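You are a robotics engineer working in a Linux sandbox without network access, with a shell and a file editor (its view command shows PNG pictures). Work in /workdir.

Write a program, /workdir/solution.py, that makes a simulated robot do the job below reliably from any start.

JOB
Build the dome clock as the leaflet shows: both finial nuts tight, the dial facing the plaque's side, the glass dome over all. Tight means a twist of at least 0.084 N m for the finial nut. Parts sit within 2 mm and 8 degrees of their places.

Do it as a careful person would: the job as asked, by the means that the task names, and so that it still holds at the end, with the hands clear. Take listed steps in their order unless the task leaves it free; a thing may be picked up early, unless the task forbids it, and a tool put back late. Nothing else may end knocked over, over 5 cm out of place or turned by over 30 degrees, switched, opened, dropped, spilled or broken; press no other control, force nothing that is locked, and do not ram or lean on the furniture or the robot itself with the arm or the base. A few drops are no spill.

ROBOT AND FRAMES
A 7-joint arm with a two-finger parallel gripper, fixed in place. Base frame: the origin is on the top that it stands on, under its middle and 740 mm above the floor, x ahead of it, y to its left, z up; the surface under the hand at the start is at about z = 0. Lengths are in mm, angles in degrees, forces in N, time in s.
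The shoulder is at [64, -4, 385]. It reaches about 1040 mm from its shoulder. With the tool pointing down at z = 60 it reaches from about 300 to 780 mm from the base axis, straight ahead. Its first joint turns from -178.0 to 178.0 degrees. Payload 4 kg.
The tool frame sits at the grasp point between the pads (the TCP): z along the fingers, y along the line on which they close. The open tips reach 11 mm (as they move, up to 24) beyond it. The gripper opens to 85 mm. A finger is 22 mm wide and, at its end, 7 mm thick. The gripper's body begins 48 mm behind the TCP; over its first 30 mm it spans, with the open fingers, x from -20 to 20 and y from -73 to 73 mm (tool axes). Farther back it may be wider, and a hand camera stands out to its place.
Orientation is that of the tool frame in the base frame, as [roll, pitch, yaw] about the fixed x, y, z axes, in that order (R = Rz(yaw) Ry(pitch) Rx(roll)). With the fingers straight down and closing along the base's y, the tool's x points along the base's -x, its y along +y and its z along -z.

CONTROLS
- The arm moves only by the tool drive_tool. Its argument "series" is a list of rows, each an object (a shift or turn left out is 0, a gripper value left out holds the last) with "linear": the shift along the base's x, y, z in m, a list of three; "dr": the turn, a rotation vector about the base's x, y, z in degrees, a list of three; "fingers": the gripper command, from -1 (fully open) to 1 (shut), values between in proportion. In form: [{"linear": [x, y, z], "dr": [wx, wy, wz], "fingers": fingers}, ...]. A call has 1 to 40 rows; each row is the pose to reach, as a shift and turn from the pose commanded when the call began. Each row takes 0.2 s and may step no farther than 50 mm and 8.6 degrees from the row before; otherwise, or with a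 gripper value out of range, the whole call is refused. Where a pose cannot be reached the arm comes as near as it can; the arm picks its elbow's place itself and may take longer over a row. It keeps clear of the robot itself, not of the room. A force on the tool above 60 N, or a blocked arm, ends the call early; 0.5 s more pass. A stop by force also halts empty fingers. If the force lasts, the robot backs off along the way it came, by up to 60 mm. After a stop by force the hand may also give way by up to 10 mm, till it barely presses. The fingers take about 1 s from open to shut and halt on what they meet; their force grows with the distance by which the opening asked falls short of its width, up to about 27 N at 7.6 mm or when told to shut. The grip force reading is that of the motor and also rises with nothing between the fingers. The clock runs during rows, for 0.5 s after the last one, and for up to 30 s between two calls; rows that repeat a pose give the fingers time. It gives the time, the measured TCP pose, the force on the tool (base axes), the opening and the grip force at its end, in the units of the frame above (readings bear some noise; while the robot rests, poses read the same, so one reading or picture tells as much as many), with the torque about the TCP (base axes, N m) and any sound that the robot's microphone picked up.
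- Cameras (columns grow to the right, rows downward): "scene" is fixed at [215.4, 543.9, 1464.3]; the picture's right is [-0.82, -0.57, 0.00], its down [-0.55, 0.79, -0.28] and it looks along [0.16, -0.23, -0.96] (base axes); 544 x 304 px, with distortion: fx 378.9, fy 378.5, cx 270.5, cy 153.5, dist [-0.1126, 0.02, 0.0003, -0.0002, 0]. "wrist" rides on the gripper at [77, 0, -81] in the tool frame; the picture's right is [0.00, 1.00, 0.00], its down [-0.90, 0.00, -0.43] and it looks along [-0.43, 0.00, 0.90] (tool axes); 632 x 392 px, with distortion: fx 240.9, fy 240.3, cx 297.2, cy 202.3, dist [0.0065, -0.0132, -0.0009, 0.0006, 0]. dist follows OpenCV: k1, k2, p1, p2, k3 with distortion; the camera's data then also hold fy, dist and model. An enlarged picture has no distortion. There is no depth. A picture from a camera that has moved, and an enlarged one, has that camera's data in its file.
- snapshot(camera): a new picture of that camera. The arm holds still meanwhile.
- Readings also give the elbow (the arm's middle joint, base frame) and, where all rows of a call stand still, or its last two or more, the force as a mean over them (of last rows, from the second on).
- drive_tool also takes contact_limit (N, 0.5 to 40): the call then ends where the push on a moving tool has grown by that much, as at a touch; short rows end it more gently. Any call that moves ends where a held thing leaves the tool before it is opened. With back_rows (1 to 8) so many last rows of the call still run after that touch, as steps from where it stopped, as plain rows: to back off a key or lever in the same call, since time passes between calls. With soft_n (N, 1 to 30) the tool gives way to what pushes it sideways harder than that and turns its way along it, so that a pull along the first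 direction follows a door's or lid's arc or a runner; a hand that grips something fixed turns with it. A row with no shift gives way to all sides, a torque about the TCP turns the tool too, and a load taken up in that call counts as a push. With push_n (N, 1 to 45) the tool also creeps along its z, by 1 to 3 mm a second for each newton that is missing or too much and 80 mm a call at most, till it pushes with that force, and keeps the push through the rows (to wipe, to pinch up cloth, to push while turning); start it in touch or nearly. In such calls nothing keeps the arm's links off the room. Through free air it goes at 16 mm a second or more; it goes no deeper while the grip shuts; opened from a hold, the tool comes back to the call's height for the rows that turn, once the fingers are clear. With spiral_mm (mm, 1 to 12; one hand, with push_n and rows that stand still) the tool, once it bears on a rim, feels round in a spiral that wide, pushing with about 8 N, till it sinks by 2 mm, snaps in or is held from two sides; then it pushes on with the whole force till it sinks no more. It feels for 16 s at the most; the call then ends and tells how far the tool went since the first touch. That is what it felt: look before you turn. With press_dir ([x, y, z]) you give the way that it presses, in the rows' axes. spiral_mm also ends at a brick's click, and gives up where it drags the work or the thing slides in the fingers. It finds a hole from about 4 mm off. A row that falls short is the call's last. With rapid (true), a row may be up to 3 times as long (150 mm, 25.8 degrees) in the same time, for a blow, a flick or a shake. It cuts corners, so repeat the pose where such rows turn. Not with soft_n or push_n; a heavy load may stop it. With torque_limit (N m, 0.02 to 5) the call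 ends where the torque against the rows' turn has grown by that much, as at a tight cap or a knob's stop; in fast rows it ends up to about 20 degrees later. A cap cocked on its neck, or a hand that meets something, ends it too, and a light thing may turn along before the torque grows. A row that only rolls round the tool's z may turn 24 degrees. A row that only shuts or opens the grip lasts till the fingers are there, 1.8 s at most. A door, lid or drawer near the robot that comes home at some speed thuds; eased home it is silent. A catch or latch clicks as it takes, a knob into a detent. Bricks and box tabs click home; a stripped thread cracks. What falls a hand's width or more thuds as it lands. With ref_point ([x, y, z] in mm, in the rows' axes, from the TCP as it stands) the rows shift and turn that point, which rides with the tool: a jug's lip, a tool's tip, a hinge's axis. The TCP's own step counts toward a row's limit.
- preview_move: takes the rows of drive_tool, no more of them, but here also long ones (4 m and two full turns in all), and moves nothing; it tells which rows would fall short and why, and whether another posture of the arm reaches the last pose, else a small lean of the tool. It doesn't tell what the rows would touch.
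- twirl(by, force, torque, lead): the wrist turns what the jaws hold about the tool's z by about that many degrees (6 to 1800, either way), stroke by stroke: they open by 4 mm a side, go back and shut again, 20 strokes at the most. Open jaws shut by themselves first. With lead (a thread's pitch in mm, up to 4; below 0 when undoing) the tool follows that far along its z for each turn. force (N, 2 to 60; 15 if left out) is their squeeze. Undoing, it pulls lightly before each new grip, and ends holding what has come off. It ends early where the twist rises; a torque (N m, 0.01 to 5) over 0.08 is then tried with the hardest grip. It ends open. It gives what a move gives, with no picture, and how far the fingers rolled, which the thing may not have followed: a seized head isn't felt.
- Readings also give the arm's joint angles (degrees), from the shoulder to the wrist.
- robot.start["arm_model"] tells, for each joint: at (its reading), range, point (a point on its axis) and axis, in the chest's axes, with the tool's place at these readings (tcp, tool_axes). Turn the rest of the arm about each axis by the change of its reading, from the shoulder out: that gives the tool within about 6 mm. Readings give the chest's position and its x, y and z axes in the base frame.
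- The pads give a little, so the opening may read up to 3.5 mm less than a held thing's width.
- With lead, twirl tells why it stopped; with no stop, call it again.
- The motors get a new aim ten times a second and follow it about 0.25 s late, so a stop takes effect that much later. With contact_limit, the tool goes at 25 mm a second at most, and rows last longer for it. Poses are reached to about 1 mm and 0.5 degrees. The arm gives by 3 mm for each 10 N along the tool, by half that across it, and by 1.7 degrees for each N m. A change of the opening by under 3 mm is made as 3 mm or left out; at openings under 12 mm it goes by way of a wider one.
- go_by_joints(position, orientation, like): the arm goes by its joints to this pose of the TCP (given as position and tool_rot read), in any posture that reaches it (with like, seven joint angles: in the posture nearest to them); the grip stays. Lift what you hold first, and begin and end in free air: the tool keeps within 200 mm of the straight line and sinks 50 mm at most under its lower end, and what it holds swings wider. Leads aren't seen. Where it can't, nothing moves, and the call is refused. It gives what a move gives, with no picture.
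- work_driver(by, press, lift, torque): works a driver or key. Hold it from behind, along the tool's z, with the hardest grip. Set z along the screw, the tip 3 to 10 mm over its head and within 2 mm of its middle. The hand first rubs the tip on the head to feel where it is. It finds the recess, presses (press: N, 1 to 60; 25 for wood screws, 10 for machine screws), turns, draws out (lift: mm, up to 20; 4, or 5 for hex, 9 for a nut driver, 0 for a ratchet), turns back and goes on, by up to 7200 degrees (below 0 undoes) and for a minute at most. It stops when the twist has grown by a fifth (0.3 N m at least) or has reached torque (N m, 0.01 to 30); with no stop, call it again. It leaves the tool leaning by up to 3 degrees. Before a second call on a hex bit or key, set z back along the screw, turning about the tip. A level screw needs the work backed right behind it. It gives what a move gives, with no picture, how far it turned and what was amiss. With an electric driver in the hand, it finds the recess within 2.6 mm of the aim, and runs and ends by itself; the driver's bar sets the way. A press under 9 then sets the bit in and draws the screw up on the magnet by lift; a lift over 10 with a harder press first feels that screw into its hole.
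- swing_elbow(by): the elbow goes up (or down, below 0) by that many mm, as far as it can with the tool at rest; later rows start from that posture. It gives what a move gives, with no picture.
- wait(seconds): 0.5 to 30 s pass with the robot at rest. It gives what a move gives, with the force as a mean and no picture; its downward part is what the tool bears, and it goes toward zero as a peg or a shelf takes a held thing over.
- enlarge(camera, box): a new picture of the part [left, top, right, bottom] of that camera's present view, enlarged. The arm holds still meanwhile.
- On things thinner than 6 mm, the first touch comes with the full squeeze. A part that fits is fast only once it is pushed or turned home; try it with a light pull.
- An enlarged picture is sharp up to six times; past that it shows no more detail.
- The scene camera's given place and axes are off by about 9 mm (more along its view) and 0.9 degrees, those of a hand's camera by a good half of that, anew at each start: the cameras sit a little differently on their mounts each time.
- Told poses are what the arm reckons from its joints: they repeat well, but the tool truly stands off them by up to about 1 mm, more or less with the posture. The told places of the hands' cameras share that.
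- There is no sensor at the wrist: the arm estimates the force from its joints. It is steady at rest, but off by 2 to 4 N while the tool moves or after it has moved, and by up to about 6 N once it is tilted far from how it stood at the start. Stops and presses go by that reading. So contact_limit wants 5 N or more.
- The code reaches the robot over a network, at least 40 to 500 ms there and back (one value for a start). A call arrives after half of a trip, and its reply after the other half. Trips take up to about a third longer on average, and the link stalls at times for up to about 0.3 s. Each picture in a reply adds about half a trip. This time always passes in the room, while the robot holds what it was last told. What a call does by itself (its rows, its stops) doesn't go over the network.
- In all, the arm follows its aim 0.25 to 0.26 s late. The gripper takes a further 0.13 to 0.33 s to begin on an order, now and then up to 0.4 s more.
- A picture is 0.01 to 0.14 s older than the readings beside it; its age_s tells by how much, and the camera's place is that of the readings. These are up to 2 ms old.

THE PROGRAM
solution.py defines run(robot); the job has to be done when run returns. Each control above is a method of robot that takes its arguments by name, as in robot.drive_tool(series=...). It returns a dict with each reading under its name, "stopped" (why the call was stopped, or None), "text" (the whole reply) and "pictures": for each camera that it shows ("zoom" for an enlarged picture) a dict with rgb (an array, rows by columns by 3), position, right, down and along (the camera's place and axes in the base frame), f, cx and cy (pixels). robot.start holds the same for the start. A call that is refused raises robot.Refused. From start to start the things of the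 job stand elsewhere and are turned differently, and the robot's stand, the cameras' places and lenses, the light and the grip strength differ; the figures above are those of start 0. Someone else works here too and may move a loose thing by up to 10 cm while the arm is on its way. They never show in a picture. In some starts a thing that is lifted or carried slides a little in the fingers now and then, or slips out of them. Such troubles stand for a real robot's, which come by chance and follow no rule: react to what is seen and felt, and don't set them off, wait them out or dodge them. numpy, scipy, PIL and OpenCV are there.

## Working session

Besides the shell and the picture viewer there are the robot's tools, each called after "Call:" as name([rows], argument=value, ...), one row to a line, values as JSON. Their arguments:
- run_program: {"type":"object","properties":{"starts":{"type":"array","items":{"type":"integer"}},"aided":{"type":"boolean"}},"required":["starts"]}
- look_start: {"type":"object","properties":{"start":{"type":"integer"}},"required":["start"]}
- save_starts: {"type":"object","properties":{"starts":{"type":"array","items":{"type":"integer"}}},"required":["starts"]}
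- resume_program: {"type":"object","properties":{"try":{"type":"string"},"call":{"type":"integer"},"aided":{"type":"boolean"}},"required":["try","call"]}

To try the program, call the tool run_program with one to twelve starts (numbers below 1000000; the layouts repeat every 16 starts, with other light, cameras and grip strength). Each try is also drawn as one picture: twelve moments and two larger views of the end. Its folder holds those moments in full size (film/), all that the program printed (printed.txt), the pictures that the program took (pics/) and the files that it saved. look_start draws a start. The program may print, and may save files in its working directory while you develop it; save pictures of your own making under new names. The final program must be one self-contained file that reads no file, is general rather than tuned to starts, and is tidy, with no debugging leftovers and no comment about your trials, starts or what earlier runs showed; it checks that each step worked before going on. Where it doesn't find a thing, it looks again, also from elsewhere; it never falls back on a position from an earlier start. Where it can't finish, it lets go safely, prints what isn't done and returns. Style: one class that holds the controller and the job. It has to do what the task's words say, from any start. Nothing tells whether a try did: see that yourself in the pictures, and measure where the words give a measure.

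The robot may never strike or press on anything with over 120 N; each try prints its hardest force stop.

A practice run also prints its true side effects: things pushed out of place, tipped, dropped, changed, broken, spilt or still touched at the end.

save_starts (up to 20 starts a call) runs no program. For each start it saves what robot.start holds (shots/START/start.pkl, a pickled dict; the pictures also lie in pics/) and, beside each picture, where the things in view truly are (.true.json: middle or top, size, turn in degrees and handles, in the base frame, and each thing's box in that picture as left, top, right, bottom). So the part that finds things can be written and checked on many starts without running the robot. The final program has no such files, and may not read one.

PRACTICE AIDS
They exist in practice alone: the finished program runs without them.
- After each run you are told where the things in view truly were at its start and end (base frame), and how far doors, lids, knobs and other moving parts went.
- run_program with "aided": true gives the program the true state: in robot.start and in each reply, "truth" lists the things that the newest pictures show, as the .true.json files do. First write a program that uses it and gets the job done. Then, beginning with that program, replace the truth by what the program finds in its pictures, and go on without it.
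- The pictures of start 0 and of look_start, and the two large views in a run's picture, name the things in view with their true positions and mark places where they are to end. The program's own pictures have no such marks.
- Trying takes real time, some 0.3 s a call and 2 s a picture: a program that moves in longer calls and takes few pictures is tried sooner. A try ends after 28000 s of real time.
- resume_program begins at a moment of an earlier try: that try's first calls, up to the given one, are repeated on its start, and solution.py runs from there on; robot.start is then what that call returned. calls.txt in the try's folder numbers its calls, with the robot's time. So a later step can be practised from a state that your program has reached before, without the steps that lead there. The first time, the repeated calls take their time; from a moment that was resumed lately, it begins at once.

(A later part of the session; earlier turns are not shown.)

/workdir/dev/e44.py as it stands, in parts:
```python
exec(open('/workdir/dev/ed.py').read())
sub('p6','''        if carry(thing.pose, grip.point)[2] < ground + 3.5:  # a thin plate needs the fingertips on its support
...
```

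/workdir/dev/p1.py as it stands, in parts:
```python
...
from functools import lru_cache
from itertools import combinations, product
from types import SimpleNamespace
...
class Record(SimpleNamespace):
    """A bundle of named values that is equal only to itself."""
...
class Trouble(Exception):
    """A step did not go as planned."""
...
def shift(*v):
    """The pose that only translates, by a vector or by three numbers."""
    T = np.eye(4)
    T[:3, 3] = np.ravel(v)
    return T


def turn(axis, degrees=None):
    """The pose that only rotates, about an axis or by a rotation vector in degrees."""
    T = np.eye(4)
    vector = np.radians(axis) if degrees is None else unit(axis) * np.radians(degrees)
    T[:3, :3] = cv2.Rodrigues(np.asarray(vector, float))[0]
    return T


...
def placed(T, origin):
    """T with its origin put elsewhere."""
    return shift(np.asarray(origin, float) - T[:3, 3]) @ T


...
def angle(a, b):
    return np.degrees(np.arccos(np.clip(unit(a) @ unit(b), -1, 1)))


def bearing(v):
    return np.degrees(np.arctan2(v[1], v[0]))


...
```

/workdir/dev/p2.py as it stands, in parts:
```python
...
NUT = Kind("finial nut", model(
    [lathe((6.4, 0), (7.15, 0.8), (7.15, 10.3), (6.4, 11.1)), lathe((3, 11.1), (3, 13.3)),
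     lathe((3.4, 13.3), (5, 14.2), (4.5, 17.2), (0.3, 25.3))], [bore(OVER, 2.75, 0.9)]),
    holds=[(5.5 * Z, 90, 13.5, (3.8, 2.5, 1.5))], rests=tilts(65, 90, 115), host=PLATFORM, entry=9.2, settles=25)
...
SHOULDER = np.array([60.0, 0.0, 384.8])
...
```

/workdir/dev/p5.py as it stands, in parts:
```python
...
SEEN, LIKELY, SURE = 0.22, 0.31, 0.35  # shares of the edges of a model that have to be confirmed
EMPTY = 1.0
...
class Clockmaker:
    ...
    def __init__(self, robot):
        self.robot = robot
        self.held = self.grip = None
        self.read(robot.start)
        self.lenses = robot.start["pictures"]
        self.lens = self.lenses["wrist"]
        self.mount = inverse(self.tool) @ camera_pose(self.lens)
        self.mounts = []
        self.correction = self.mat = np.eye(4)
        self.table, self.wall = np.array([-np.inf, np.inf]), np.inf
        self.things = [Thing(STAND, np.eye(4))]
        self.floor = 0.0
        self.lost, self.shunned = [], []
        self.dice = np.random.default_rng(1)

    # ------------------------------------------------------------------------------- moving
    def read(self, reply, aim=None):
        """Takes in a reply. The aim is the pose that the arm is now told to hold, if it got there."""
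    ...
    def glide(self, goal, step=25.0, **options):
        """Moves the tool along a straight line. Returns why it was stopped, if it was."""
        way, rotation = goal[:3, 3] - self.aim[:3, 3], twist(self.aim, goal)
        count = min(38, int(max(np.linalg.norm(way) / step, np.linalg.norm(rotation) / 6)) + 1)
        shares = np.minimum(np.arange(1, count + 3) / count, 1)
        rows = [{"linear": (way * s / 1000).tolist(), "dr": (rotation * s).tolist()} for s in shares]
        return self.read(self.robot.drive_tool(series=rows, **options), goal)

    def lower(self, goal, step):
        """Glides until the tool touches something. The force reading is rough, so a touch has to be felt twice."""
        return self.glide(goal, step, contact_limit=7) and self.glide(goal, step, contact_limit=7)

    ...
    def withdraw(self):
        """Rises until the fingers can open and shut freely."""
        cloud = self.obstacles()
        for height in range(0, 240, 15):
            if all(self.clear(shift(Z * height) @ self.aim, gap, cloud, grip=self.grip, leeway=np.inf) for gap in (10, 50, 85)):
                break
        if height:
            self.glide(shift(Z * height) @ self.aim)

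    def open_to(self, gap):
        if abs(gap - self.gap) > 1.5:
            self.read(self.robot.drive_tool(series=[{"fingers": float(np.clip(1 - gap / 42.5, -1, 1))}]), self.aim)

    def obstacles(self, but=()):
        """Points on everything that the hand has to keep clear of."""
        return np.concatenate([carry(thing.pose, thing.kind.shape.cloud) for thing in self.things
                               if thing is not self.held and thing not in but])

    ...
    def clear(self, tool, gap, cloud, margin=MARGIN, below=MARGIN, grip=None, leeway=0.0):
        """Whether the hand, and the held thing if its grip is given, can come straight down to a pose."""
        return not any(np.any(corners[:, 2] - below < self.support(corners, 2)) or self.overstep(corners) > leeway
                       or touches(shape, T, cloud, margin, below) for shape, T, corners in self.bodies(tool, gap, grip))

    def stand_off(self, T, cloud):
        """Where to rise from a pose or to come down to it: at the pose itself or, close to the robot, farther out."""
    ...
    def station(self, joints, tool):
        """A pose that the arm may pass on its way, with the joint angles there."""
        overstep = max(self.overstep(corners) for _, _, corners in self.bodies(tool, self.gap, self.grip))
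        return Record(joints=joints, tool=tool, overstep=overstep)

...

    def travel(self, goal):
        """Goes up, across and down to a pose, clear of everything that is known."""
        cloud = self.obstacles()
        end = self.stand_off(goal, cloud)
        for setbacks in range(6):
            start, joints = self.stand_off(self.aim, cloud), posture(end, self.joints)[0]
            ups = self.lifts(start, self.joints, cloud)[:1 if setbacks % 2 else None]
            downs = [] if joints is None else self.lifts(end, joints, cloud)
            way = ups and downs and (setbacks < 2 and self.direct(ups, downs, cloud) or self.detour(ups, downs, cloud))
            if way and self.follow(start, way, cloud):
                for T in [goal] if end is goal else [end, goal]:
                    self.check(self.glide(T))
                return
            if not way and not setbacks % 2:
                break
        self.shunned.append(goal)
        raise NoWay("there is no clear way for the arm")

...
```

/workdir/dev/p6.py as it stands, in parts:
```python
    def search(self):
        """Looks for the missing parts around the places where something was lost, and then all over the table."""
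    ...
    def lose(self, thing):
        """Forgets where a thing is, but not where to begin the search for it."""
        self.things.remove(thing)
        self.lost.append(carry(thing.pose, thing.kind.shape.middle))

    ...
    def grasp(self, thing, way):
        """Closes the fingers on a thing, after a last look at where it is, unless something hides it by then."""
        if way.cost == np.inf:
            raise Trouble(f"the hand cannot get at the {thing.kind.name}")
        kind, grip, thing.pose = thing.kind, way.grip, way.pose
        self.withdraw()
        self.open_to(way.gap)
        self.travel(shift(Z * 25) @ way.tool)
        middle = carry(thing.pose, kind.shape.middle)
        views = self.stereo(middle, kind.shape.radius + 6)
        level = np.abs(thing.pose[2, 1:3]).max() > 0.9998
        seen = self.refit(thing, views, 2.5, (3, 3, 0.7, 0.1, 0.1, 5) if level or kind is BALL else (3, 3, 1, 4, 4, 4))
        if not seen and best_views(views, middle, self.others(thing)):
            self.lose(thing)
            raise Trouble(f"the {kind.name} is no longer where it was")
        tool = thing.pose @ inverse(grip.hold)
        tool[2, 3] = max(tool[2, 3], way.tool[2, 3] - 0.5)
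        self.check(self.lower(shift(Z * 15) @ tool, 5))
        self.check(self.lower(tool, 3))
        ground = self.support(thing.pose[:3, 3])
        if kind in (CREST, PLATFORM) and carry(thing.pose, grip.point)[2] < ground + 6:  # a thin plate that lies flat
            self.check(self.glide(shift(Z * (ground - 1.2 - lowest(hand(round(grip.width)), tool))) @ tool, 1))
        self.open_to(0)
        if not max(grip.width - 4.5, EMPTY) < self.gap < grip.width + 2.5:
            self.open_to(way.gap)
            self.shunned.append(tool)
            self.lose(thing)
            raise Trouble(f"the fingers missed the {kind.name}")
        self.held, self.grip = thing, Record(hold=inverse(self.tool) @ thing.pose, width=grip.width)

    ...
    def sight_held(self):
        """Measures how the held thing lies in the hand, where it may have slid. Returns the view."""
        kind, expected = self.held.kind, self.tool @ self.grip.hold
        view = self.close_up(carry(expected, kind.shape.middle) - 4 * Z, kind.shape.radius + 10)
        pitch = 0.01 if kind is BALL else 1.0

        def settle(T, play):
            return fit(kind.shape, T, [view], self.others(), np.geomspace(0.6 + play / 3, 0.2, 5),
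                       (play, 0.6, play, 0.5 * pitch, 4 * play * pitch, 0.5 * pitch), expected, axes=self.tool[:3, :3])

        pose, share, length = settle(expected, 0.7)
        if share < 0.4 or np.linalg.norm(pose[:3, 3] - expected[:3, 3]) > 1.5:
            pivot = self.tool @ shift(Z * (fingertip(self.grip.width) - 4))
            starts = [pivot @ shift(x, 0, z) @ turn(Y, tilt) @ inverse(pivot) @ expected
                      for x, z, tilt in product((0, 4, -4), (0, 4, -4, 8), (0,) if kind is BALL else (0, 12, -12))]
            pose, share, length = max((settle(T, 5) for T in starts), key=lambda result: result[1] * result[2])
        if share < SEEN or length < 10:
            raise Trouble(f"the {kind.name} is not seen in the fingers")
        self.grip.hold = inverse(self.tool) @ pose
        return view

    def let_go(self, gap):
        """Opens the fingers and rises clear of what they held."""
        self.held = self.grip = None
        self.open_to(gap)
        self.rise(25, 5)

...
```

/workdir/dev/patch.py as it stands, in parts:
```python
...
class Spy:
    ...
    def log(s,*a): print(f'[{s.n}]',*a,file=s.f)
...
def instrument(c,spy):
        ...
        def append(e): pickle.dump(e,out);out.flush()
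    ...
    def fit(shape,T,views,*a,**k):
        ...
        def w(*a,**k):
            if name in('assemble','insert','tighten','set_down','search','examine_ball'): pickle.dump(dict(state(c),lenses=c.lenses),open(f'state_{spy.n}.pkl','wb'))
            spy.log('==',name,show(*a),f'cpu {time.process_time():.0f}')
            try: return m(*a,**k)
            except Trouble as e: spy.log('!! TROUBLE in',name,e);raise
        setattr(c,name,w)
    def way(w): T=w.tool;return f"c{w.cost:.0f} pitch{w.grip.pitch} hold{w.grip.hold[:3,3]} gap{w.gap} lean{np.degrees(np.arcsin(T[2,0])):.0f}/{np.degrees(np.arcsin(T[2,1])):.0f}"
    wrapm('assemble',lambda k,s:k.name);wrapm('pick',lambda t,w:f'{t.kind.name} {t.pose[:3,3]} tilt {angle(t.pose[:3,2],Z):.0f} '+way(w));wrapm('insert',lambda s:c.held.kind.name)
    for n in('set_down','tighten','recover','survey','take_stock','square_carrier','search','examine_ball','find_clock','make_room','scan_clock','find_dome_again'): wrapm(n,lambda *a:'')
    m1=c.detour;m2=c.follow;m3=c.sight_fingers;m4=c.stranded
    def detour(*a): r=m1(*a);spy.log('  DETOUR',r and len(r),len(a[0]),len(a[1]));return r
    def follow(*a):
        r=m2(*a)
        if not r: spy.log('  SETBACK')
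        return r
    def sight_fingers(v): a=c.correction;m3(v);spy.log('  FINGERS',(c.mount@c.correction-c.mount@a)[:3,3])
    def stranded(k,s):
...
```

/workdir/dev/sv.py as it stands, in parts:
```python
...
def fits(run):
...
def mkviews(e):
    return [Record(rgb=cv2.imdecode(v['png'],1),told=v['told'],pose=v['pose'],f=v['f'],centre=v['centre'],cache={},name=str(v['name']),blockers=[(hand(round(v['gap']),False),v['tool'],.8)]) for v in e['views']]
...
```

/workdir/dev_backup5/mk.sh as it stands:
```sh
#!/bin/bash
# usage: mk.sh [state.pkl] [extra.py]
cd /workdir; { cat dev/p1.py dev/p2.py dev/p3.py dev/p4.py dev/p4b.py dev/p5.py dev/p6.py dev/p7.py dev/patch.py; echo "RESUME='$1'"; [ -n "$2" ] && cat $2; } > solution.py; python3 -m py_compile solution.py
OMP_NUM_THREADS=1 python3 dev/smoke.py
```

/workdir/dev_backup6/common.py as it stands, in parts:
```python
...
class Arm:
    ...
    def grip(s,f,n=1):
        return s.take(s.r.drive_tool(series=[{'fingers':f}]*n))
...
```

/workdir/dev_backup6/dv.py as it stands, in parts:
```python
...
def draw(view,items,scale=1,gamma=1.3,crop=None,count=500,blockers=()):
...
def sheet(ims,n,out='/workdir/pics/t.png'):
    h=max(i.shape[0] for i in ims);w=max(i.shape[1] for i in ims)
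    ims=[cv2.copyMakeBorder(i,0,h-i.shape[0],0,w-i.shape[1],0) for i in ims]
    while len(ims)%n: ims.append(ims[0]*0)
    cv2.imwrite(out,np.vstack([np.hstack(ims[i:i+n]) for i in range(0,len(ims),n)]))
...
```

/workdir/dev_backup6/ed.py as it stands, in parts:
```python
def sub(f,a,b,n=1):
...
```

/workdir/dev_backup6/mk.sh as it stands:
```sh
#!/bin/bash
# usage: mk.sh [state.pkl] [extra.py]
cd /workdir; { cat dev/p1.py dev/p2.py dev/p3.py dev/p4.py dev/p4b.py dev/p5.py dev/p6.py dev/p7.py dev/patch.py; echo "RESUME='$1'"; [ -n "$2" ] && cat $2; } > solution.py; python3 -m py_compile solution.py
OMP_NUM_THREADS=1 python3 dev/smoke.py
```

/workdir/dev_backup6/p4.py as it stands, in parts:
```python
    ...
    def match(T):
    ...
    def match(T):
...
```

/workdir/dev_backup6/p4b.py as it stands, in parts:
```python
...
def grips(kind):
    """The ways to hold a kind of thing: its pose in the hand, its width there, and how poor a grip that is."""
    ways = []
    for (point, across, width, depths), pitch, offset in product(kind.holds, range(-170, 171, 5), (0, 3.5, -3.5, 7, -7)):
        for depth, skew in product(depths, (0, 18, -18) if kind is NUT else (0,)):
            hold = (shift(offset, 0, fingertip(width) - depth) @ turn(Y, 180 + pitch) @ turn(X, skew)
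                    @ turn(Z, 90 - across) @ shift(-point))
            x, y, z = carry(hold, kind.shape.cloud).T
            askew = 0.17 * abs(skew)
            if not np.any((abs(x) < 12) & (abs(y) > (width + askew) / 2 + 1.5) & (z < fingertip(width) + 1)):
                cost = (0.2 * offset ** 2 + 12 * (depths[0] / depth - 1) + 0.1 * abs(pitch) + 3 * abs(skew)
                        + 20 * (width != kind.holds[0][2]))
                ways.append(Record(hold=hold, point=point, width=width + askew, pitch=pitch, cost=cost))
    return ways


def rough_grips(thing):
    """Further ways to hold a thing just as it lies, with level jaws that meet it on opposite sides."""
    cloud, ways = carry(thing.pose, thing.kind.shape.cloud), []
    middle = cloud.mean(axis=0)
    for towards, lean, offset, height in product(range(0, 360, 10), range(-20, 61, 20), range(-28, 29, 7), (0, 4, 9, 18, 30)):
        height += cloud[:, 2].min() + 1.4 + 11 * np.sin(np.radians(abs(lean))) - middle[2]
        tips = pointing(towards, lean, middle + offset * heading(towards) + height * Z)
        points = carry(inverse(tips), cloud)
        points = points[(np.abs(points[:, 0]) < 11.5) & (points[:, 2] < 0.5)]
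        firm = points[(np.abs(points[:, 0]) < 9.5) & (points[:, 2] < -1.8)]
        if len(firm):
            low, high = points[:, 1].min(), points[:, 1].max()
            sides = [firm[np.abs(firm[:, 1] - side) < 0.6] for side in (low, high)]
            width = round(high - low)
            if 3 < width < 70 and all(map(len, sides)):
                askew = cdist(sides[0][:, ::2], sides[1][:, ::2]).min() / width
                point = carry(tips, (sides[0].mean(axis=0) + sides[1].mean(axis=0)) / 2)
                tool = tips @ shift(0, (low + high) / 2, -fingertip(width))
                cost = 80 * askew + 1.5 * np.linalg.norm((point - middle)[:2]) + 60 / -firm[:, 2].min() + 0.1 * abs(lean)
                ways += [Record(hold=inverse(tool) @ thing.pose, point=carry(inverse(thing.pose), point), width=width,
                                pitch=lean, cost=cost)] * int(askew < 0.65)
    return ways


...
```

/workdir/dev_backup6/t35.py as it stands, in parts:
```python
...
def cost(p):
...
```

```bash
cd /workdir && grep -E "^\[(1257|1258|1265|1266|1273|1274|1281|1282|1289|1290|1297|1298|134[78]|1349|1350)\]" runs/031_start162/log.txt | grep -v TEXT | cut -c1-200; echo; grep -E "^\[(1156|1157|1164|1165|1172|1173|1180|1181|1188|1189|1196|1197)\]" runs/031_start163/log.txt | grep -v TEXT| cut -c1-200; cat > dev/t73.py <<'E'
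exec(open('/workdir/dev/sv.py').read())
ims=[]
for run,ns in(('031_start162',(1255,1345)),('031_start163',(1154,))):
  L=fits(run)
  for n in ns:
    es=[e for e in L if e['views'][0]['name']==n]
    v=mkviews(es[0])[0]
    ims.append(draw(v,[(KN[e['kind']].shape,e['pose']) for e in es],scale=1.25,count=300))
    print(n,[(e['kind'],e['pose'][:3,3].round(2),round(bearing(e['pose'][:3,0]),2)) for e in es],[(t['name'],t['centre'],t['yaw']) for t in es[0]['truth'] if 'movement' in t['name'] or 'crest' in t['name']])
sheet(ims,2)
E
python3 dev/t73.py
```

```text
[1257]  . drive 4  [305.5, 367.9, 179.4] [179.8, -0.4, -166.1] F [-3.0, -1.7, -1.3] g 3.8 q [54, 35, -2, 105, 1, 40, 137] t 2706.6
[1258]  . drive 11 {'contact_limit': 6} [306.0, 367.8, 175.1] [179.8, -0.2, -166.1] F [-0.7, -0.2, 1.7] g 3.8 q [55, 35, -2, 105, 1, 39, 137] t 2709.5
[1265]  . drive 3  [304.7, 367.4, 179.5] [-180.0, -1.4, -166.1] F [-3.0, -0.1, -0.5] g 3.8 q [54, 35, -3, 104, 1, 42, 137] t 2715.1
[1266]  . drive 11 {'contact_limit': 10} [305.1, 367.7, 177.2] [-180.0, -1.3, -166.2] F [-3.9, -2.0, 6.6] g 3.8 q [54, 36, -2, 104, 0, 41, 138] t 2718.0
[1273]  . drive 3  [304.4, 367.4, 180.7] [-179.9, -1.8, -166.1] F [-2.8, -1.0, -1.6] g 3.8 q [54, 35, -2, 104, 0, 42, 138] t 2723.5
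[1274]  . drive 11 {'contact_limit': 10} [304.5, 367.3, 176.9] [-180.0, -1.6, -166.1] F [-3.1, -1.4, 2.6] g 3.8 q [54, 36, -2, 104, 0, 41, 138] t 2726.3
[1281]  . drive 4  [304.6, 367.5, 180.9] [-179.9, -2.3, -166.1] F [-2.0, -1.0, -1.5] g 3.8 q [53, 36, -3, 103, 0, 43, 138] t 2732.0
[1282]  . drive 11 {'contact_limit': 10} [305.1, 368.0, 177.1] [-179.9, -2.2, -166.1] F [-2.9, -1.3, 2.6] g 3.8 q [53, 36, -3, 103, 0, 42, 138] t 2734.9
[1289]  . drive 3  [303.9, 367.5, 181.5] [-179.9, -2.3, -166.1] F [-3.5, -0.6, -1.1] g 3.8 q [53, 36, -3, 103, 0, 43, 138] t 2740.4
[1290]  . drive 11 {'contact_limit': 10} [303.9, 368.1, 177.2] [-179.9, -2.2, -166.1] F [-3.2, -1.2, 1.5] g 3.8 q [54, 36, -2, 104, -1, 42, 139] t 2743.3
[1297]  . drive 3  [304.0, 367.8, 181.9] [-179.9, -2.2, -166.6] F [-3.2, -0.9, -1.9] g 3.8 q [54, 35, -2, 104, -1, 43, 138] t 2748.8
[1298]  . drive 11 {'contact_limit': 10} [304.5, 366.9, 177.2] [180.0, -2.2, -166.6] F [-3.2, -0.3, 2.3] g 3.8 q [54, 36, -2, 104, -1, 42, 138] t 2751.6
[1347]  . drive 4  [305.6, 366.7, 178.9] [-179.6, 0.5, 13.9] F [-2.9, -0.6, -1.2] g 3.8 q [55, 35, 0, 105, -1, 40, -41] t 2844.2
[1348]  . drive 11 {'contact_limit': 6} [305.5, 366.9, 173.3] [-179.6, 0.5, 13.9] F [-2.4, -1.1, -1.8] g 3.8 q [55, 36, 0, 106, -1, 39, -41] t 2847.1
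[1349]  . drive 4 {'contact_limit': 7} [305.3, 367.0, 172.0] [-179.6, 0.5, 13.9] F [-3.4, -0.3, -1.7] g 3.8 q [55, 36, 0, 106, -1, 39, -41] t 2848.5
[1350]   NEWPOS dial crest [305. 368. 146.] tilt 0 nearest old 257 tool [305. 367. 172.]
[1350]  . drive 1  [305.3, 366.9, 172.0] [-179.6, 0.5, 13.9] F [-3.4, -0.7, -1.4] g 12.9 q [55, 36, 0, 106, -1, 39, -41] t 2849.7

[1156]  . drive 4  [508.8, 153.1, 177.7] [-179.6, -0.8, 44.4] F [1.0, 0.6, 0.9] g 3.9 q [17, 38, -2, 99, 0, 42, 26] t 2660.2
[1157]  . drive 11 {'contact_limit': 6} [509.5, 153.1, 174.5] [-179.6, -0.9, 44.4] F [1.2, 3.0, 4.7] g 3.9 q [17, 38, -2, 100, 0, 42, 26] t 2663.2
[1164]  . drive 4  [508.8, 152.1, 178.0] [-179.6, -0.8, 44.4] F [1.5, 0.9, 2.0] g 3.9 q [17, 38, -2, 99, 0, 42, 26] t 2670.2
[1165]  . drive 11 {'contact_limit': 10} [509.4, 153.1, 174.4] [-179.5, -0.9, 44.4] F [1.3, 1.3, 5.3] g 3.9 q [17, 38, -2, 99, 0, 42, 26] t 2673.2
[1172]  . drive 4  [508.4, 151.0, 178.0] [-179.7, -1.9, 44.9] F [1.5, 0.8, 1.5] g 3.9 q [16, 37, -2, 101, 0, 41, 27] t 2680.2
[1173]  . drive 11 {'contact_limit': 10} [509.0, 152.9, 173.6] [-179.7, -2.0, 44.9] F [1.6, 1.5, 1.5] g 3.9 q [16, 38, -2, 101, 0, 40, 27] t 2683.2
[1180]  . drive 4  [507.8, 151.1, 177.6] [-179.5, -2.4, 44.9] F [1.3, 0.8, 2.4] g 3.9 q [16, 37, -3, 101, 0, 40, 27] t 2690.2
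[1181]  . drive 11 {'contact_limit': 10} [508.5, 151.7, 175.4] [-179.6, -2.7, 44.9] F [2.2, 2.4, 7.8] g 3.9 q [16, 37, -3, 102, 0, 39, 27] t 2693.2
[1188]  . drive 4  [506.9, 150.3, 177.9] [-180.0, -2.5, 44.9] F [0.8, 0.7, 1.5] g 3.9 q [16, 37, -2, 102, 0, 39, 27] t 2700.2
[1189]  . drive 11 {'contact_limit': 10} [507.7, 150.5, 176.4] [180.0, -2.4, 44.9] F [-1.4, 0.1, 9.7] g 3.9 q [16, 37, -2, 102, 0, 39, 26] t 2703.2
[1196]  . drive 4  [507.3, 150.6, 177.4] [180.0, -2.6, 45.2] F [2.6, -0.8, 0.7] g 3.9 q [16, 37, -3, 102, 1, 39, 27] t 2710.3
[1197]  . drive 11 {'contact_limit': 10} [506.8, 150.8, 176.3] [180.0, -2.6, 45.2] F [1.9, 0.1, 1.7] g 3.9 q [16, 37, -3, 102, 1, 39, 27] t 2713.2 STOP stopped in row 11: the force on the tool changed
1255 [('crest', array([305.16, 367.99, 149.85]), np.float64(13.65)), ('movement', array([305.21, 368.43,  89.67]), np.float64(-166.19))] [('dome clock movement', [305.0, 370.0, 117.0], -166.0), ('dial crest', [304.0, 368.0, 157.0], 14.0)]
1345 [('crest', array([305.35, 366.27, 150.3 ]), np.float64(-166.23)), ('movement', array([304.95, 367.3 ,  90.14]), np.float64(-166.36))] [('dome clock movement', [305.0, 370.0, 117.0], -166.0), ('dial crest', [306.0, 367.0, 156.0], 14.0)]
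1154 [('crest', array([510.73, 153.47, 149.37]), np.float64(-135.6)), ('movement', array([509.74, 154.11,  89.57]), np.float64(-135.38))] [('dome clock movement', [508.0, 157.0, 117.0], -136.0), ('dial crest', [510.0, 154.0, 157.0], -135.0)]
```

View /workdir/pics/t.png

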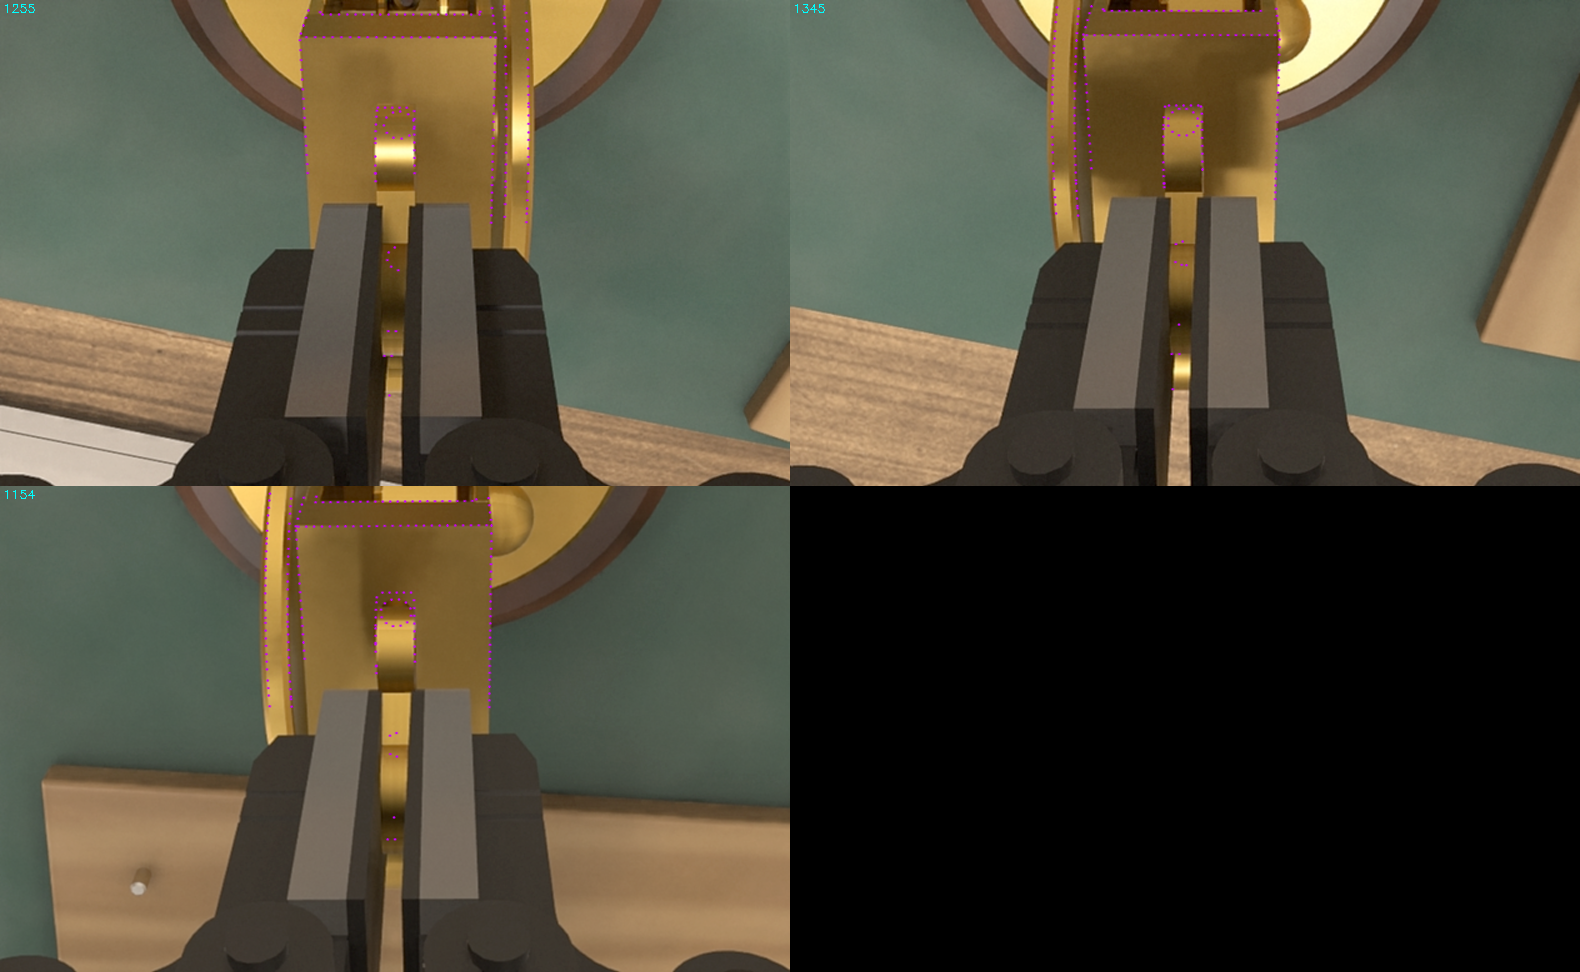

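```bash
cd /workdir && cat > dev/t74.py <<'E'
import glob,re,collections
T=collections.defaultdict(list)
for f in sorted(glob.glob('runs/02[4-9]*/log.txt')+glob.glob('runs/03*/log.txt')):
    run=f.split('/')[1]
    cur=None;pk=None;fit=[]
    for l in open(f):
        m=re.match(r'\[(\d+)\] == pick ([a-z ]+) \[.*tilt (\d+) c(\d+) pitch(\S+)',l)
        if m: pk=m;fit=[]
        m=re.match(r'\[(\d+)\] == insert ([a-z ]+) cpu',l)
        if m: cur=dict(run=run,n=m[1],tries=0,pitch=pk and pk[5],fit=fit);T[m[2]].append(cur)
        m=re.search(r'fit settle crest \[\d+\] d \[(.*)\] w \[(.*)\] share (\S+) len (\d+)',l)
        if m: fit.append((float(m[1].split()[0]),float(m[1].split()[2]),float(m[2].split()[1]),int(m[4])))
        if cur and re.search(r"\. drive.*contact_limit': (6|10)\}",l): cur['tries']+=1
for k,v in T.items(): print(k,len(v),sorted(collections.Counter(c['tries'] for c in v).items()))
for c in T['crest']: print(c['run'],c['n'],c['pitch'],'tries',c['tries'],'sum3 dx %.2f dz %.2f w %.2f'%tuple(sum(f[i] for f in c['fit'][:3]) for i in range(3)),[f[3] for f in c['fit'][:3]])
E
python3 dev/t74.py
```

```text
guard cup 40 [(0, 2), (1, 38)]
pendulum carrier 43 [(0, 4), (1, 36), (2, 3)]
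pendulum ball 153 [(0, 7), (1, 140), (2, 4), (3, 1), (5, 1)]
column plinth 73 [(0, 2), (1, 65), (2, 4), (3, 1), (4, 1)]
fluted column 71 [(0, 2), (1, 67), (2, 1), (4, 1)]
platform 33 [(1, 31), (2, 2)]
finial nut 70 [(0, 6), (1, 48), (2, 6), (3, 1), (4, 8), (6, 1)]
movement 30 [(0, 1), (1, 25), (3, 2), (4, 2)]
crest 27 [(0, 1), (1, 21), (2, 1), (4, 2), (6, 2)]
glass dome 24 [(2, 23), (3, 1)]
026_start100 1410 0 tries 0 sum3 dx 0.17 dz 0.14 w -0.49 [16]
026_start101 1319 0 tries 1 sum3 dx 0.33 dz 0.00 w -0.63 [36, 34, 33]
026_start105 1390 0 tries 1 sum3 dx 0.16 dz 0.06 w 0.87 [18, 20, 18]
027_start112 1565 5 tries 1 sum3 dx -0.55 dz -0.48 w -0.62 [32, 37, 37]
027_start115 1768 0 tries 1 sum3 dx 0.24 dz 0.00 w -0.51 [34, 32, 29]
027_start119 1224 20 tries 1 sum3 dx 0.15 dz 0.17 w -1.36 [35, 27, 29]
027_start120 1374 0 tries 1 sum3 dx -0.08 dz -0.20 w -0.62 [23, 17, 21]
027_start122 1183 0 tries 1 sum3 dx -0.19 dz -0.35 w 0.14 [31, 29, 32]
027_start125 1220 0 tries 1 sum3 dx 0.68 dz 0.24 w -0.36 [34, 32, 39]
027_start127 1323 0 tries 1 sum3 dx 0.61 dz 0.26 w 0.21 [26, 26, 25]
030_start145 3090 25 tries 1 sum3 dx 0.28 dz 0.28 w -0.96 [144, 135, 134]
030_start148 1882 0 tries 1 sum3 dx 0.34 dz 0.11 w 0.00 [19, 19, 14]
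030_start149 2016 0 tries 1 sum3 dx 0.24 dz -0.30 w 0.33 [37, 38, 35]
030_start156 2143 0 tries 1 sum3 dx 0.61 dz 0.43 w 0.79 [38, 33, 35]
031_start160 1464 5 tries 1 sum3 dx -0.02 dz -0.15 w -0.42 [30, 35, 35]
031_start162 1248 0 tries 6 sum3 dx 0.43 dz 0.27 w -0.81 [18, 16, 12]
031_start162 1338 0 tries 1 sum3 dx -0.17 dz -0.06 w 0.85 [17, 21, 16]
031_start163 1147 0 tries 6 sum3 dx -0.04 dz 0.02 w -0.15 [12, 13, 10]
031_start163 1263 0 tries 1 sum3 dx -0.19 dz -0.08 w 0.24 [12, 10, 10]
031_start164 1508 0 tries 4 sum3 dx -0.05 dz -0.06 w -0.82 [22, 15, 14]
031_start165 1684 0 tries 4 sum3 dx 0.40 dz 0.24 w -1.32 [33, 31, 28]
031_start166 1355 0 tries 1 sum3 dx 0.23 dz -0.17 w 1.11 [32, 28, 28]
031_start167 1168 -5 tries 1 sum3 dx 0.09 dz -0.21 w 1.48 [34, 34, 33]
031_start168 1182 0 tries 1 sum3 dx 0.14 dz 0.06 w 0.07 [19, 14, 13]
031_start169 1464 0 tries 2 sum3 dx -0.10 dz -0.16 w -0.23 [33, 36, 31]
031_start170 1219 0 tries 1 sum3 dx -0.17 dz -0.30 w 0.07 [29, 35, 33]
031_start173 1187 0 tries 1 sum3 dx 0.52 dz 0.12 w 0.47 [21, 18, 19]
```

```bash
cd /workdir && dev/lg 031_start169 455 500 . 175 | head -70
```

```text
[455] . go_by 0 [340 434 271] [177 -1 116] F [-1 -1 -1] g 25 q [58 33 1 88 0 56 60]
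[456] . go_by 0 [616 504 588] [140 -26 104] F [0 0 -0] g 25 q [43 31 1 48 -1 54 53]
[457] . go_by 0 [384 702 581] [-163 -75 46] F [1 -0 -1] g 25 q [57 26 -14 85 -46 -11 46]
[458] . go_by 0 [312 399 421] [-179 -67 13] F [2 2 0] g 25 q [74 21 -26 122 -94 -76 41]
[459] . drive 17 [311 399 46] [-179 -67 13] F [2 0 -0] g 25 q [83 80 -14 116 -70 -86 -11]
[460] . drive 3 [312 399 61] [-179 -67 13] F [3 1 -1] g 25 q [82 78 -14 118 -70 -86 -11]
[461] . drive 4 [323 355 61] [-179 -67 14] F [1 1 -0] g 25 q [82 80 -12 125 -68 -88 -19]
[463] . drive 4 [312 399 61] [-179 -67 13] F [1 0 -0] g 25 q [83 78 -14 118 -70 -86 -11]
[464] . drive 3 [312 399 46] [-179 -67 13] F [2 0 0] g 25 q [83 80 -13 116 -70 -86 -11]
[465] fit refit ball [462 465] d [-0.21 -0.67 -0.46] w [0. 0. 0.] share 0.69 len 19
[466] . drive 5 L7} [311 399 35] [-179 -67 14] F [1 1 0] g 25 q [83 82 -13 115 -70 -86 -12]
[467] . drive 8 L7} [311 399 21] [-179 -67 13] F [2 1 0] g 25 q [83 84 -13 114 -69 -85 -12]
[468] . drive 1 [311 399 21] [-179 -67 13] F [2 1 0] g 15 q [83 84 -13 114 -69 -85 -12]
[469] . drive 8 [312 398 42] [-179 -67 13] F [2 0 -2] g 15 q [83 81 -13 116 -70 -85 -12]
[470] fit settle ball [470] d [-0.54 0.45 0.03] w [-0. -0. -0.] share 0.73 len 27
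[470] == set_down cpu 54
[470] DETOUR 4 20 19
[471] NEWPOS ball [324. 402. 503.] tilt 77 nearest old 495 tool [312. 399. 42.]
[471] . drive 22 [311 398 518] [-179 -67 14] F [0 0 -1] g 15 q [72 10 -26 113 -102 -75 62]
[472] . go_by 0 [283 592 637] [-129 -74 5] F [1 0 -1] g 15 q [63 7 -20 104 -68 -28 51]
[473] go_by_joints REFUSED it found no way there; nothing moved [ 58. 4. -9. 95. -34. 21. 41.] [247. 583. 615.] from [ 63. 7. -20. 104. -68. -28. 51.]
[473] SETBACK
[473] DETOUR 3 1 19
[474] go_by_joints REFUSED it found no way there; nothing moved [57. 32. 0. 87. 0. 27. 24.] [426. 563. 338.] from [ 63. 7. -20. 104. -68. -28. 51.]
[474] SETBACK
[474] DETOUR 3 1 19
[475] go_by_joints REFUSED it found no way there; nothing moved [ 55. 23. -10. 96. -34. 8. 52.] [348. 625. 441.] from [ 63. 7. -20. 104. -68. -28. 51.]
[475] SETBACK
[475] DETOUR 4 1 19
[476] go_by_joints REFUSED it found no way there; nothing moved [ 52. 7. -10. 97. -34. 19. 34.] [305. 569. 577.] from [ 63. 7. -20. 104. -68. -28. 51.]
[476] SETBACK
[476] DETOUR 4 1 19
[477] go_by_joints REFUSED it found no way there; nothing moved [ 46. 11. -10. 98. -34. 13. 52.] [400. 549. 550.] from [ 63. 7. -20. 104. -68. -28. 51.]
[477] SETBACK
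[477] DETOUR 3 1 19
[478] go_by_joints REFUSED it found no way there; nothing moved [ 52. 9. -10. 87. -34. 25. 45.] [303. 601. 638.] from [ 63. 7. -20. 104. -68. -28. 51.]
[478] SETBACK
[478] !! TROUBLE in set_down there is no clear way for the arm
[478] !! TROUBLE in assemble there is no clear way for the arm
[478] == recover cpu 57
[478] == set_down cpu 57
[479] go_by_joints REFUSED it found no way there; nothing moved [ 59. 31. -10. 101. -41. 4. 5.] [304. 627. 326.] from [ 63. 7. -20. 104. -68. -28. 51.]
[479] SETBACK
[480] go_by_joints REFUSED it found no way there; nothing moved [ 59. 31. -10. 101. -41. 4. 5.] [304. 627. 326.] from [ 63. 7. -20. 104. -68. -28. 51.]
[480] SETBACK
[480] DETOUR 3 1 20
[481] go_by_joints REFUSED it found no way there; nothing moved [ 44. 17. -10. 78. -34. 21. 14.] [453. 600. 655.] from [ 63. 7. -20. 104. -68. -28. 51.]
[481] SETBACK
[481] DETOUR 4 1 20
[482] go_by_joints REFUSED it found no way there; nothing moved [37. 20. 0. 73. 0. 42. 16.] [598. 408. 540.] from [ 63. 7. -20. 104. -68. -28. 51.]
[482] SETBACK
[482] DETOUR 4 1 20
[483] go_by_joints REFUSED it found no way there; nothing moved [36. 33. 0. 76. 0. 30. 8.] [649. 428. 396.] from [ 63. 7. -20. 104. -68. -28. 51.]
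[483] SETBACK
[483] DETOUR 3 1 20
[484] go_by_joints REFUSED it found no way there; nothing moved [ 53. 15. -10. 85. -34. 25. 12.] [314. 630. 588.] from [ 63. 7. -20. 104. -68. -28. 51.]
[484] SETBACK
[484] !! TROUBLE in set_down there is no clear way for the arm
[484] !! TROUBLE in recover there is no clear way for the arm
[484] == recover cpu 59
[484] == set_down cpu 59
[484] DETOUR 3 1 18
[485] go_by_joints REFUSED it found no way there; nothing moved [ 54. 11. -10. 94. -34. 24. 13.] [284. 591. 552.] from [ 63. 7. -20. 104. -68. -28. 51.]
[485] SETBACK
[485] DETOUR 4 1 18
[486] go_by_joints REFUSED it found no way there; nothing moved [ 57. 5. -10. 95. -34. 18. 41.] [258. 592. 625.] from [ 63. 7. -20. 104. -68. -28. 51.]
[486] SETBACK
[486] DETOUR 4 1 18
[487] go_by_joints REFUSED it found no way there; nothing moved [ 56. 17. -10. 83. -34. 10. 30.] [345. 668. 632.] from [ 63. 7. -20. 104. -68. -28. 51.]
[487] SETBACK
```

```bash
cd /workdir && dev/lg 031_start169 488 510 'go_by|drive|==|!!' 150 | head -40; echo; grep -h REFUSED runs/02[4-9]*/log.txt runs/03*/log.txt | sed 's/.*REFUSED//' | cut -c1-60 | sort | uniq -c | sort -rn | head; grep -c REFUSED runs/03*/log.txt | tr '\n' ' '; grep -h REFUSED runs/02[4-9]*/log.txt runs/03*/log.txt | sed 's/.*from//' | uniq -c
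```

```text
[488] go_by_joints REFUSED it found no way there; nothing moved [ 46. 15. -10. 79. -34. 24. 21.] [408. 606. 656.] from [ 63. 7. -20. 104. -68. -28. 51
[489] go_by_joints REFUSED it found no way there; nothing moved [ 54. 23. -10. 91. -34. 14. 36.] [344. 637. 467.] from [ 63. 7. -20. 104. -68. -28. 51
[490] go_by_joints REFUSED it found no way there; nothing moved [ 51. 20. -10. 88. -34. 10. 33.] [395. 634. 557.] from [ 63. 7. -20. 104. -68. -28. 51
[490] !! TROUBLE in set_down there is no clear way for the arm
[490] !! TROUBLE in recover there is no clear way for the arm
[490] == recover cpu 61
[490] == set_down cpu 61
[491] go_by_joints REFUSED it found no way there; nothing moved [ 57. 31. -10. 102. -44. 2. -2.] [326. 617. 326.] from [ 63. 7. -20. 104. -68. -28. 51
[492] go_by_joints REFUSED it found no way there; nothing moved [ 57. 31. -10. 102. -44. 2. -2.] [326. 617. 326.] from [ 63. 7. -20. 104. -68. -28. 51
[493] go_by_joints REFUSED it found no way there; nothing moved [ 53. 19. -10. 86. -34. 3. 14.] [409. 645. 619.] from [ 63. 7. -20. 104. -68. -28. 51.
[494] go_by_joints REFUSED it found no way there; nothing moved [ 56. 21. -10. 89. -34. 15. 1.] [323. 653. 511.] from [ 63. 7. -20. 104. -68. -28. 51.
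[495] go_by_joints REFUSED it found no way there; nothing moved [ 49. 13. -10. 99. -34. 23. 1.] [326. 555. 484.] from [ 63. 7. -20. 104. -68. -28. 51.
[496] go_by_joints REFUSED it found no way there; nothing moved [ 42. 4. -10. 88. -34. 15. 3.] [422. 529. 711.] from [ 63. 7. -20. 104. -68. -28. 51.]
[496] !! TROUBLE in set_down there is no clear way for the arm
[496] !! TROUBLE in recover there is no clear way for the arm
[496] == recover cpu 63
[496] == set_down cpu 63
[497] . go_by 0 [307 628 325] [-148 -35 30] F [-0 -2 -1] g 15 q [58 32 -10 99 -39 6 13]
[498] . go_by 0 [309 383 42] [-180 9 20] F [-0 -0 0] g 15 q [53 56 0 95 -9 38 -26]
[499] . drive 3 [309 384 42] [-180 9 20] F [-0 -0 0] g 15 q [53 56 0 95 -9 38 -26]
[500] . drive 10 L7} [309 383 27] [-180 9 20] F [-1 -2 0] g 15 q [53 58 0 95 -9 36 -26]
[501] . drive 1 [309 383 27] [-180 9 20] F [-1 -2 1] g 29 q [53 58 0 95 -9 36 -26]
[502] . drive 8 [309 384 52] [-180 9 20] F [-1 -1 -1] g 29 q [53 55 0 95 -8 39 -26]
[503] . drive 1 [309 383 52] [-180 9 20] F [-1 -1 -0] g 85 q [53 55 0 95 -8 39 -26]
[504] . drive 5 [309 384 102] [-180 9 20] F [-1 -1 -0] g 85 q [53 49 0 95 -8 44 -27]
[505] . go_by 0 [339 403 103] [179 0 30] F [-1 -1 -1] g 85 q [55 47 0 97 0 36 -25]
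[506] . drive 3 [339 403 103] [179 0 30] F [-1 -1 -1] g 85 q [55 47 0 97 0 36 -25]
[508] . go_by 0 [302 409 103] [-179 0 82] F [-1 -0 -1] g 85 q [58 46 -1 100 1 33 22]
[509] . go_by 0 [267 412 102] [179 0 135] F [-0 -1 -0] g 85 q [62 45 -2 104 3 31 70]
[510] . drive 3 [267 412 102] [180 0 134] F [-0 -1 -0] g 85 q [62 45 -2 104 3 31 70]

     32  it found no way there; nothing moved
      2  it found no way there; nothing moved [-46. -21.   0. 118.  
      2  it found no way there; nothing moved [-46. -18.   0. 130.  
      2  it found no way there; nothing moved [-39. -16.  -0. 129.  
      2  it found no way there; nothing moved [-38. -19.   0. 103.  
      2  it found no way there; nothing moved [ 59.  31. -10. 101. -
      2  it found no way there; nothing moved [ 57.  31. -10. 102. -
      2  it found no way there; nothing moved [ 51.  48. -10. 102. -
      2  it found no way there; nothing moved [ 28.  37.  -3. 108.  
      2  it found no way there; nothing moved [ 16.  56. -11. 126.  
runs/030_start145/log.txt:12 runs/030_start146/log.txt:2 runs/030_start148/log.txt:16 runs/030_start149/log.txt:0 runs/030_start153/log.txt:0 runs/030_start155/log.txt:6 runs/030_start156/log.txt:7 runs/030_start158/log.txt:0 runs/031_start160/log.txt:0 runs/031_start161/log.txt:0 runs/031_start162/log.txt:1 runs/031_start163/log.txt:0 runs/031_start164/log.txt:0 runs/031_start165/log.txt:0 runs/031_start166/log.txt:0 runs/031_start167/log.txt:2 runs/031_start168/log.txt:0 runs/031_start169/log.txt:24 runs/031_start170/log.txt:0 runs/031_start173/log.txt:0       1 [1161] go_by_joints REFUSED it found no way there; nothing moved
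      1 [151] go_by_joints REFUSED it found no way there; nothing moved
      1 [919] go_by_joints REFUSED it found no way there; nothing moved
      1 [920] go_by_joints REFUSED it found no way there; nothing moved
      1 [1028] go_by_joints REFUSED it found no way there; nothing moved
      1 [1029] go_by_joints REFUSED it found no way there; nothing moved
      1 [670] go_by_joints REFUSED it found no way there; nothing moved
      1 [671] go_by_joints REFUSED it found no way there; nothing moved
      1 [675] go_by_joints REFUSED it found no way there; nothing moved
      1 [678] go_by_joints REFUSED it found no way there; nothing moved
      1 [682] go_by_joints REFUSED it found no way there; nothing moved
      1 [685] go_by_joints REFUSED it found no way there; nothing moved
      1 [1554] go_by_joints REFUSED it found no way there; nothing moved
      1 [1555] go_by_joints REFUSED it found no way there; nothing moved
      1 [1557] go_by_joints REFUSED it found no way there; nothing moved
      1 [1558] go_by_joints REFUSED it found no way there; nothing moved
      1 [1560] go_by_joints REFUSED it found no way there; nothing moved
      1 [1562] go_by_joints REFUSED it found no way there; nothing moved
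      1 [1563] go_by_joints REFUSED it found no way there; nothing moved
      1 [1564] go_by_joints REFUSED it found no way there; nothing moved
      1 [1567] go_by_joints REFUSED it found no way there; nothing moved
      1 [1568] go_by_joints REFUSED it found no way there; nothing moved
      1 [1570] go_by_joints REFUSED it found no way there; nothing moved
      1 [1572] go_by_joints REFUSED it found no way there; nothing moved
      1 [270] go_by_joints REFUSED it found no way there; nothing moved
      1 [271] go_by_joints REFUSED it found no way there; nothing moved
      1 [272] go_by_joints REFUSED it found no way there; nothing moved
      1 [273] go_by_joints REFUSED it found no way there; nothing moved
      1 [275] go_by_joints REFUSED it found no way there; nothing moved
      1 [276] go_by_joints REFUSED it found no way there; nothing moved
      1 [885] go_by_joints REFUSED it found no way there; nothing moved
      1 [886] go_by_joints REFUSED it found no way there; nothing moved
      2  [-15. -14.   1. 128.  -0.  56.   1.]
      1  [-15. -17.   1. 116.  -0.  72.   1.]
      1  [-16. -19.   1. 107.   0.  63.  -4.]
      2  [-24. -10.  -0. 125.   0.  77. -30.]
      2  [ 14. -18.  -0. 130.  -6.  59.  34.]
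      1  [ 14. -21.  -0. 104.  -5.  88.  31.]
      1  [  1. -10.   2. 106.   0.  93.   2.]
      2  [-14. -14.   0.  78.   0. 106.  -8.]
      1  [-83.  -4.   8.  98.  -4. 105. -15.]
      1  [-77. -12.   2.  94.   0.  98.  18.]
      1  [-29.  20.  -2. 132. 115. -53. -36.]
     15  [ -5.  36.  -2. 105.  84.  -2. -32.]
      2  [ 26.  28.  -4. 128.  98. -39. -36.]
      4  [ 27.  24.  -4. 127. 104. -41. -44.]
      2  [  83.   46.  -19.  112. -110.  -59.   26.]
      3  [  81.   40.  -21.  110. -116.  -63.   33.]
      2  [ 48.  38.  -2.  82. -38.  27. -23.]
      1  [ -28.   51.   13.  137.  -41.   47. -162.]
      2  [ 26.  40. -22. 132.  66.  19.  55.]
     24  [ 63.   7. -20. 104. -68. -28.  51.]
```

```bash
cd /workdir && cp -r dev dev_backup7 2>/dev/null; cat dev/ed.py; cat > dev/e45.py <<'E'
exec(open('/workdir/dev/ed.py').read())
sub('p1','from itertools import combinations, product','from itertools import combinations, product, takewhile')
sub('p5','''        self.lost, self.shunned = [], []
''','''        self.lost, self.shunned = [], []
        self.balks = 0
''')
sub('p5','''        cloud = self.obstacles()
        for height in range(0, 240, 15):
            if all(self.clear(shift(Z * height) @ self.aim, gap, cloud, grip=self.grip, leeway=np.inf) for gap in (10, 50, 85)):
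                break
        if height:
            self.glide(shift(Z * height) @ self.aim)
''','''        cloud = self.obstacles()
        start = self.stand_off(self.aim, cloud)
        for height in range(0, 240, 15):
            if all(self.clear(shift(Z * height) @ start, gap, cloud, grip=self.grip, leeway=np.inf) for gap in (10, 50, 85)):
                break
        if start is not self.aim:
            self.glide(start)
        if height:
            self.glide(shift(Z * height) @ self.aim)
''')
sub('p5','''    def travel(self, goal):
        """Goes up, across and down to a pose, clear of everything that is known."""
        cloud = self.obstacles()
        end = self.stand_off(goal, cloud)
        for setbacks in range(6):
''','''    def work_free(self, cloud):
        """Glides a little towards the middle of the arm's reach, from where more ways are open to it."""
        def unease(T):
            return abs(np.linalg.norm((T[:3, 3] - SHOULDER)[:2]) - 450) + abs(T[2, 3] - 300) / 2 + 2 * angle(T[:3, 2], -Z)

        ends, leeway = [self.aim], max(self.station(self.joints, self.aim).overstep, 0)
        for step, spin in self.dice.normal(0, [[6], [1.2]], (60, 2, 3)):
            line = (placed(turn(k * spin) @ self.aim, self.aim[:3, 3] + k * step) for k in range(1, 11))
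            ends += takewhile(lambda T: self.clear(T, self.gap, cloud, 5, 5, self.grip, leeway), line)
        self.lower(min(ends, key=unease), 10)

    def travel(self, goal):
        """Goes up, across and down to a pose, clear of everything that is known."""
        cloud = self.obstacles()
        end = self.stand_off(goal, cloud)
        for setbacks in range(6):
            self.balks += 1
            if self.balks % 4 == 0:
                self.work_free(cloud)
''')
sub('p5','''            if way and self.follow(start, way, cloud):
''','''            if way and self.follow(start, way, cloud):
                self.balks = 0
''')
sub('p6','''        if not max(grip.width - 4.5, EMPTY) < self.gap < grip.width + 2.5:
            self.open_to(way.gap)
            self.shunned.append(tool)
            self.lose(thing)
''','''        if not max(grip.least, EMPTY) < self.gap < grip.width + 2.5:
            self.shunned.append(tool)
            self.lose(thing)
            self.let_go(way.gap)
''')
sub('p4b','''                cost = (0.2 * offset ** 2 + 12 * (depths[0] / depth - 1) + 0.1 * abs(pitch) + 3 * abs(skew)
                        + 20 * (width != kind.holds[0][2]))
                ways.append(Record(hold=hold, point=point, width=width + askew, pitch=pitch, cost=cost))
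''','''                cost = (0.2 * offset ** 2 + (60 if kind is NUT else 12) * (depths[0] / depth - 1) + 0.1 * abs(pitch)
                        + 3 * abs(skew) + 20 * (width != kind.holds[0][2]))
                ways.append(Record(hold=hold, point=point, width=width + askew, least=width + askew - 4.5, pitch=pitch, cost=cost))
''')
sub('p4b','''                                pitch=lean, cost=cost)] * int(askew < 0.65)''','''                                least=width / 2 - 1, pitch=lean, cost=cost)] * int(askew < 0.65)''')
sub('p4b','its pose in the hand, its width there, and how poor a grip that is.','its pose in the hand, its width there, the least opening that passes, and a cost.')
sub('p6','''        if share < SEEN or length < 10:
            raise Trouble(f"the {kind.name} is not seen in the fingers")''','''        if share < SEEN or length < 5:
            raise Trouble(f"the {kind.name} is not seen in the fingers")''')
sub('patch',"'scan_clock','find_dome_again')","'scan_clock','find_dome_again','work_free')")
E
python3 dev/e45.py && bash dev/mk.sh /workdir/runs/031_start161/state_989.pkl; cat dev/smoke.py | head -30; grep -n "" runs/031_start161/calls.txt | sed -n '988,992p' | cut -c1-200
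```

```text
def sub(f,a,b,n=1):
    f=f if '/' in f else f'/workdir/dev/{f}.py'
    s=open(f).read();assert s.count(a)>=1,(f,a);open(f,'w').write(s.replace(a,b) if n==0 else s.replace(a,b,n))
import ast,builtins,pickle,runpy,sys,types
src=open('/workdir/solution.py').read();G=runpy.run_path('/workdir/solution.py');tree=ast.parse(src)
r=types.SimpleNamespace(start=pickle.load(open('/workdir/shots/0/start.pkl','rb')));c=G['Clockmaker'](r)
import symtable
def walk(t):
    for s in t.get_symbols():
        if t.get_name()!="top" and s.is_global() and s.is_referenced() and s.get_name() not in G and not hasattr(builtins,s.get_name()): print('undefined',s.get_name(),'in',t.get_name())
    for ch in t.get_children(): walk(ch)
walk(symtable.symtable(src,'s','exec'))
cls=[n for n in tree.body if isinstance(n,ast.ClassDef) and n.name=='Clockmaker'][0]
at=[n for n in ast.walk(cls) if isinstance(n,ast.Attribute) and isinstance(n.value,ast.Name) and n.value.id=='self']
st={n.attr for n in at if isinstance(n.ctx,ast.Store)}
for a in {n.attr for n in at}-st:
    if not hasattr(c,a): print('no attribute',a)
988:988 2163.2 s drive_tool
989:989 2166.5 s drive_tool
990:990 2168.3 s drive_tool
991:991 2170.3 s drive_tool
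992:992 2171.9 s drive_tool
```

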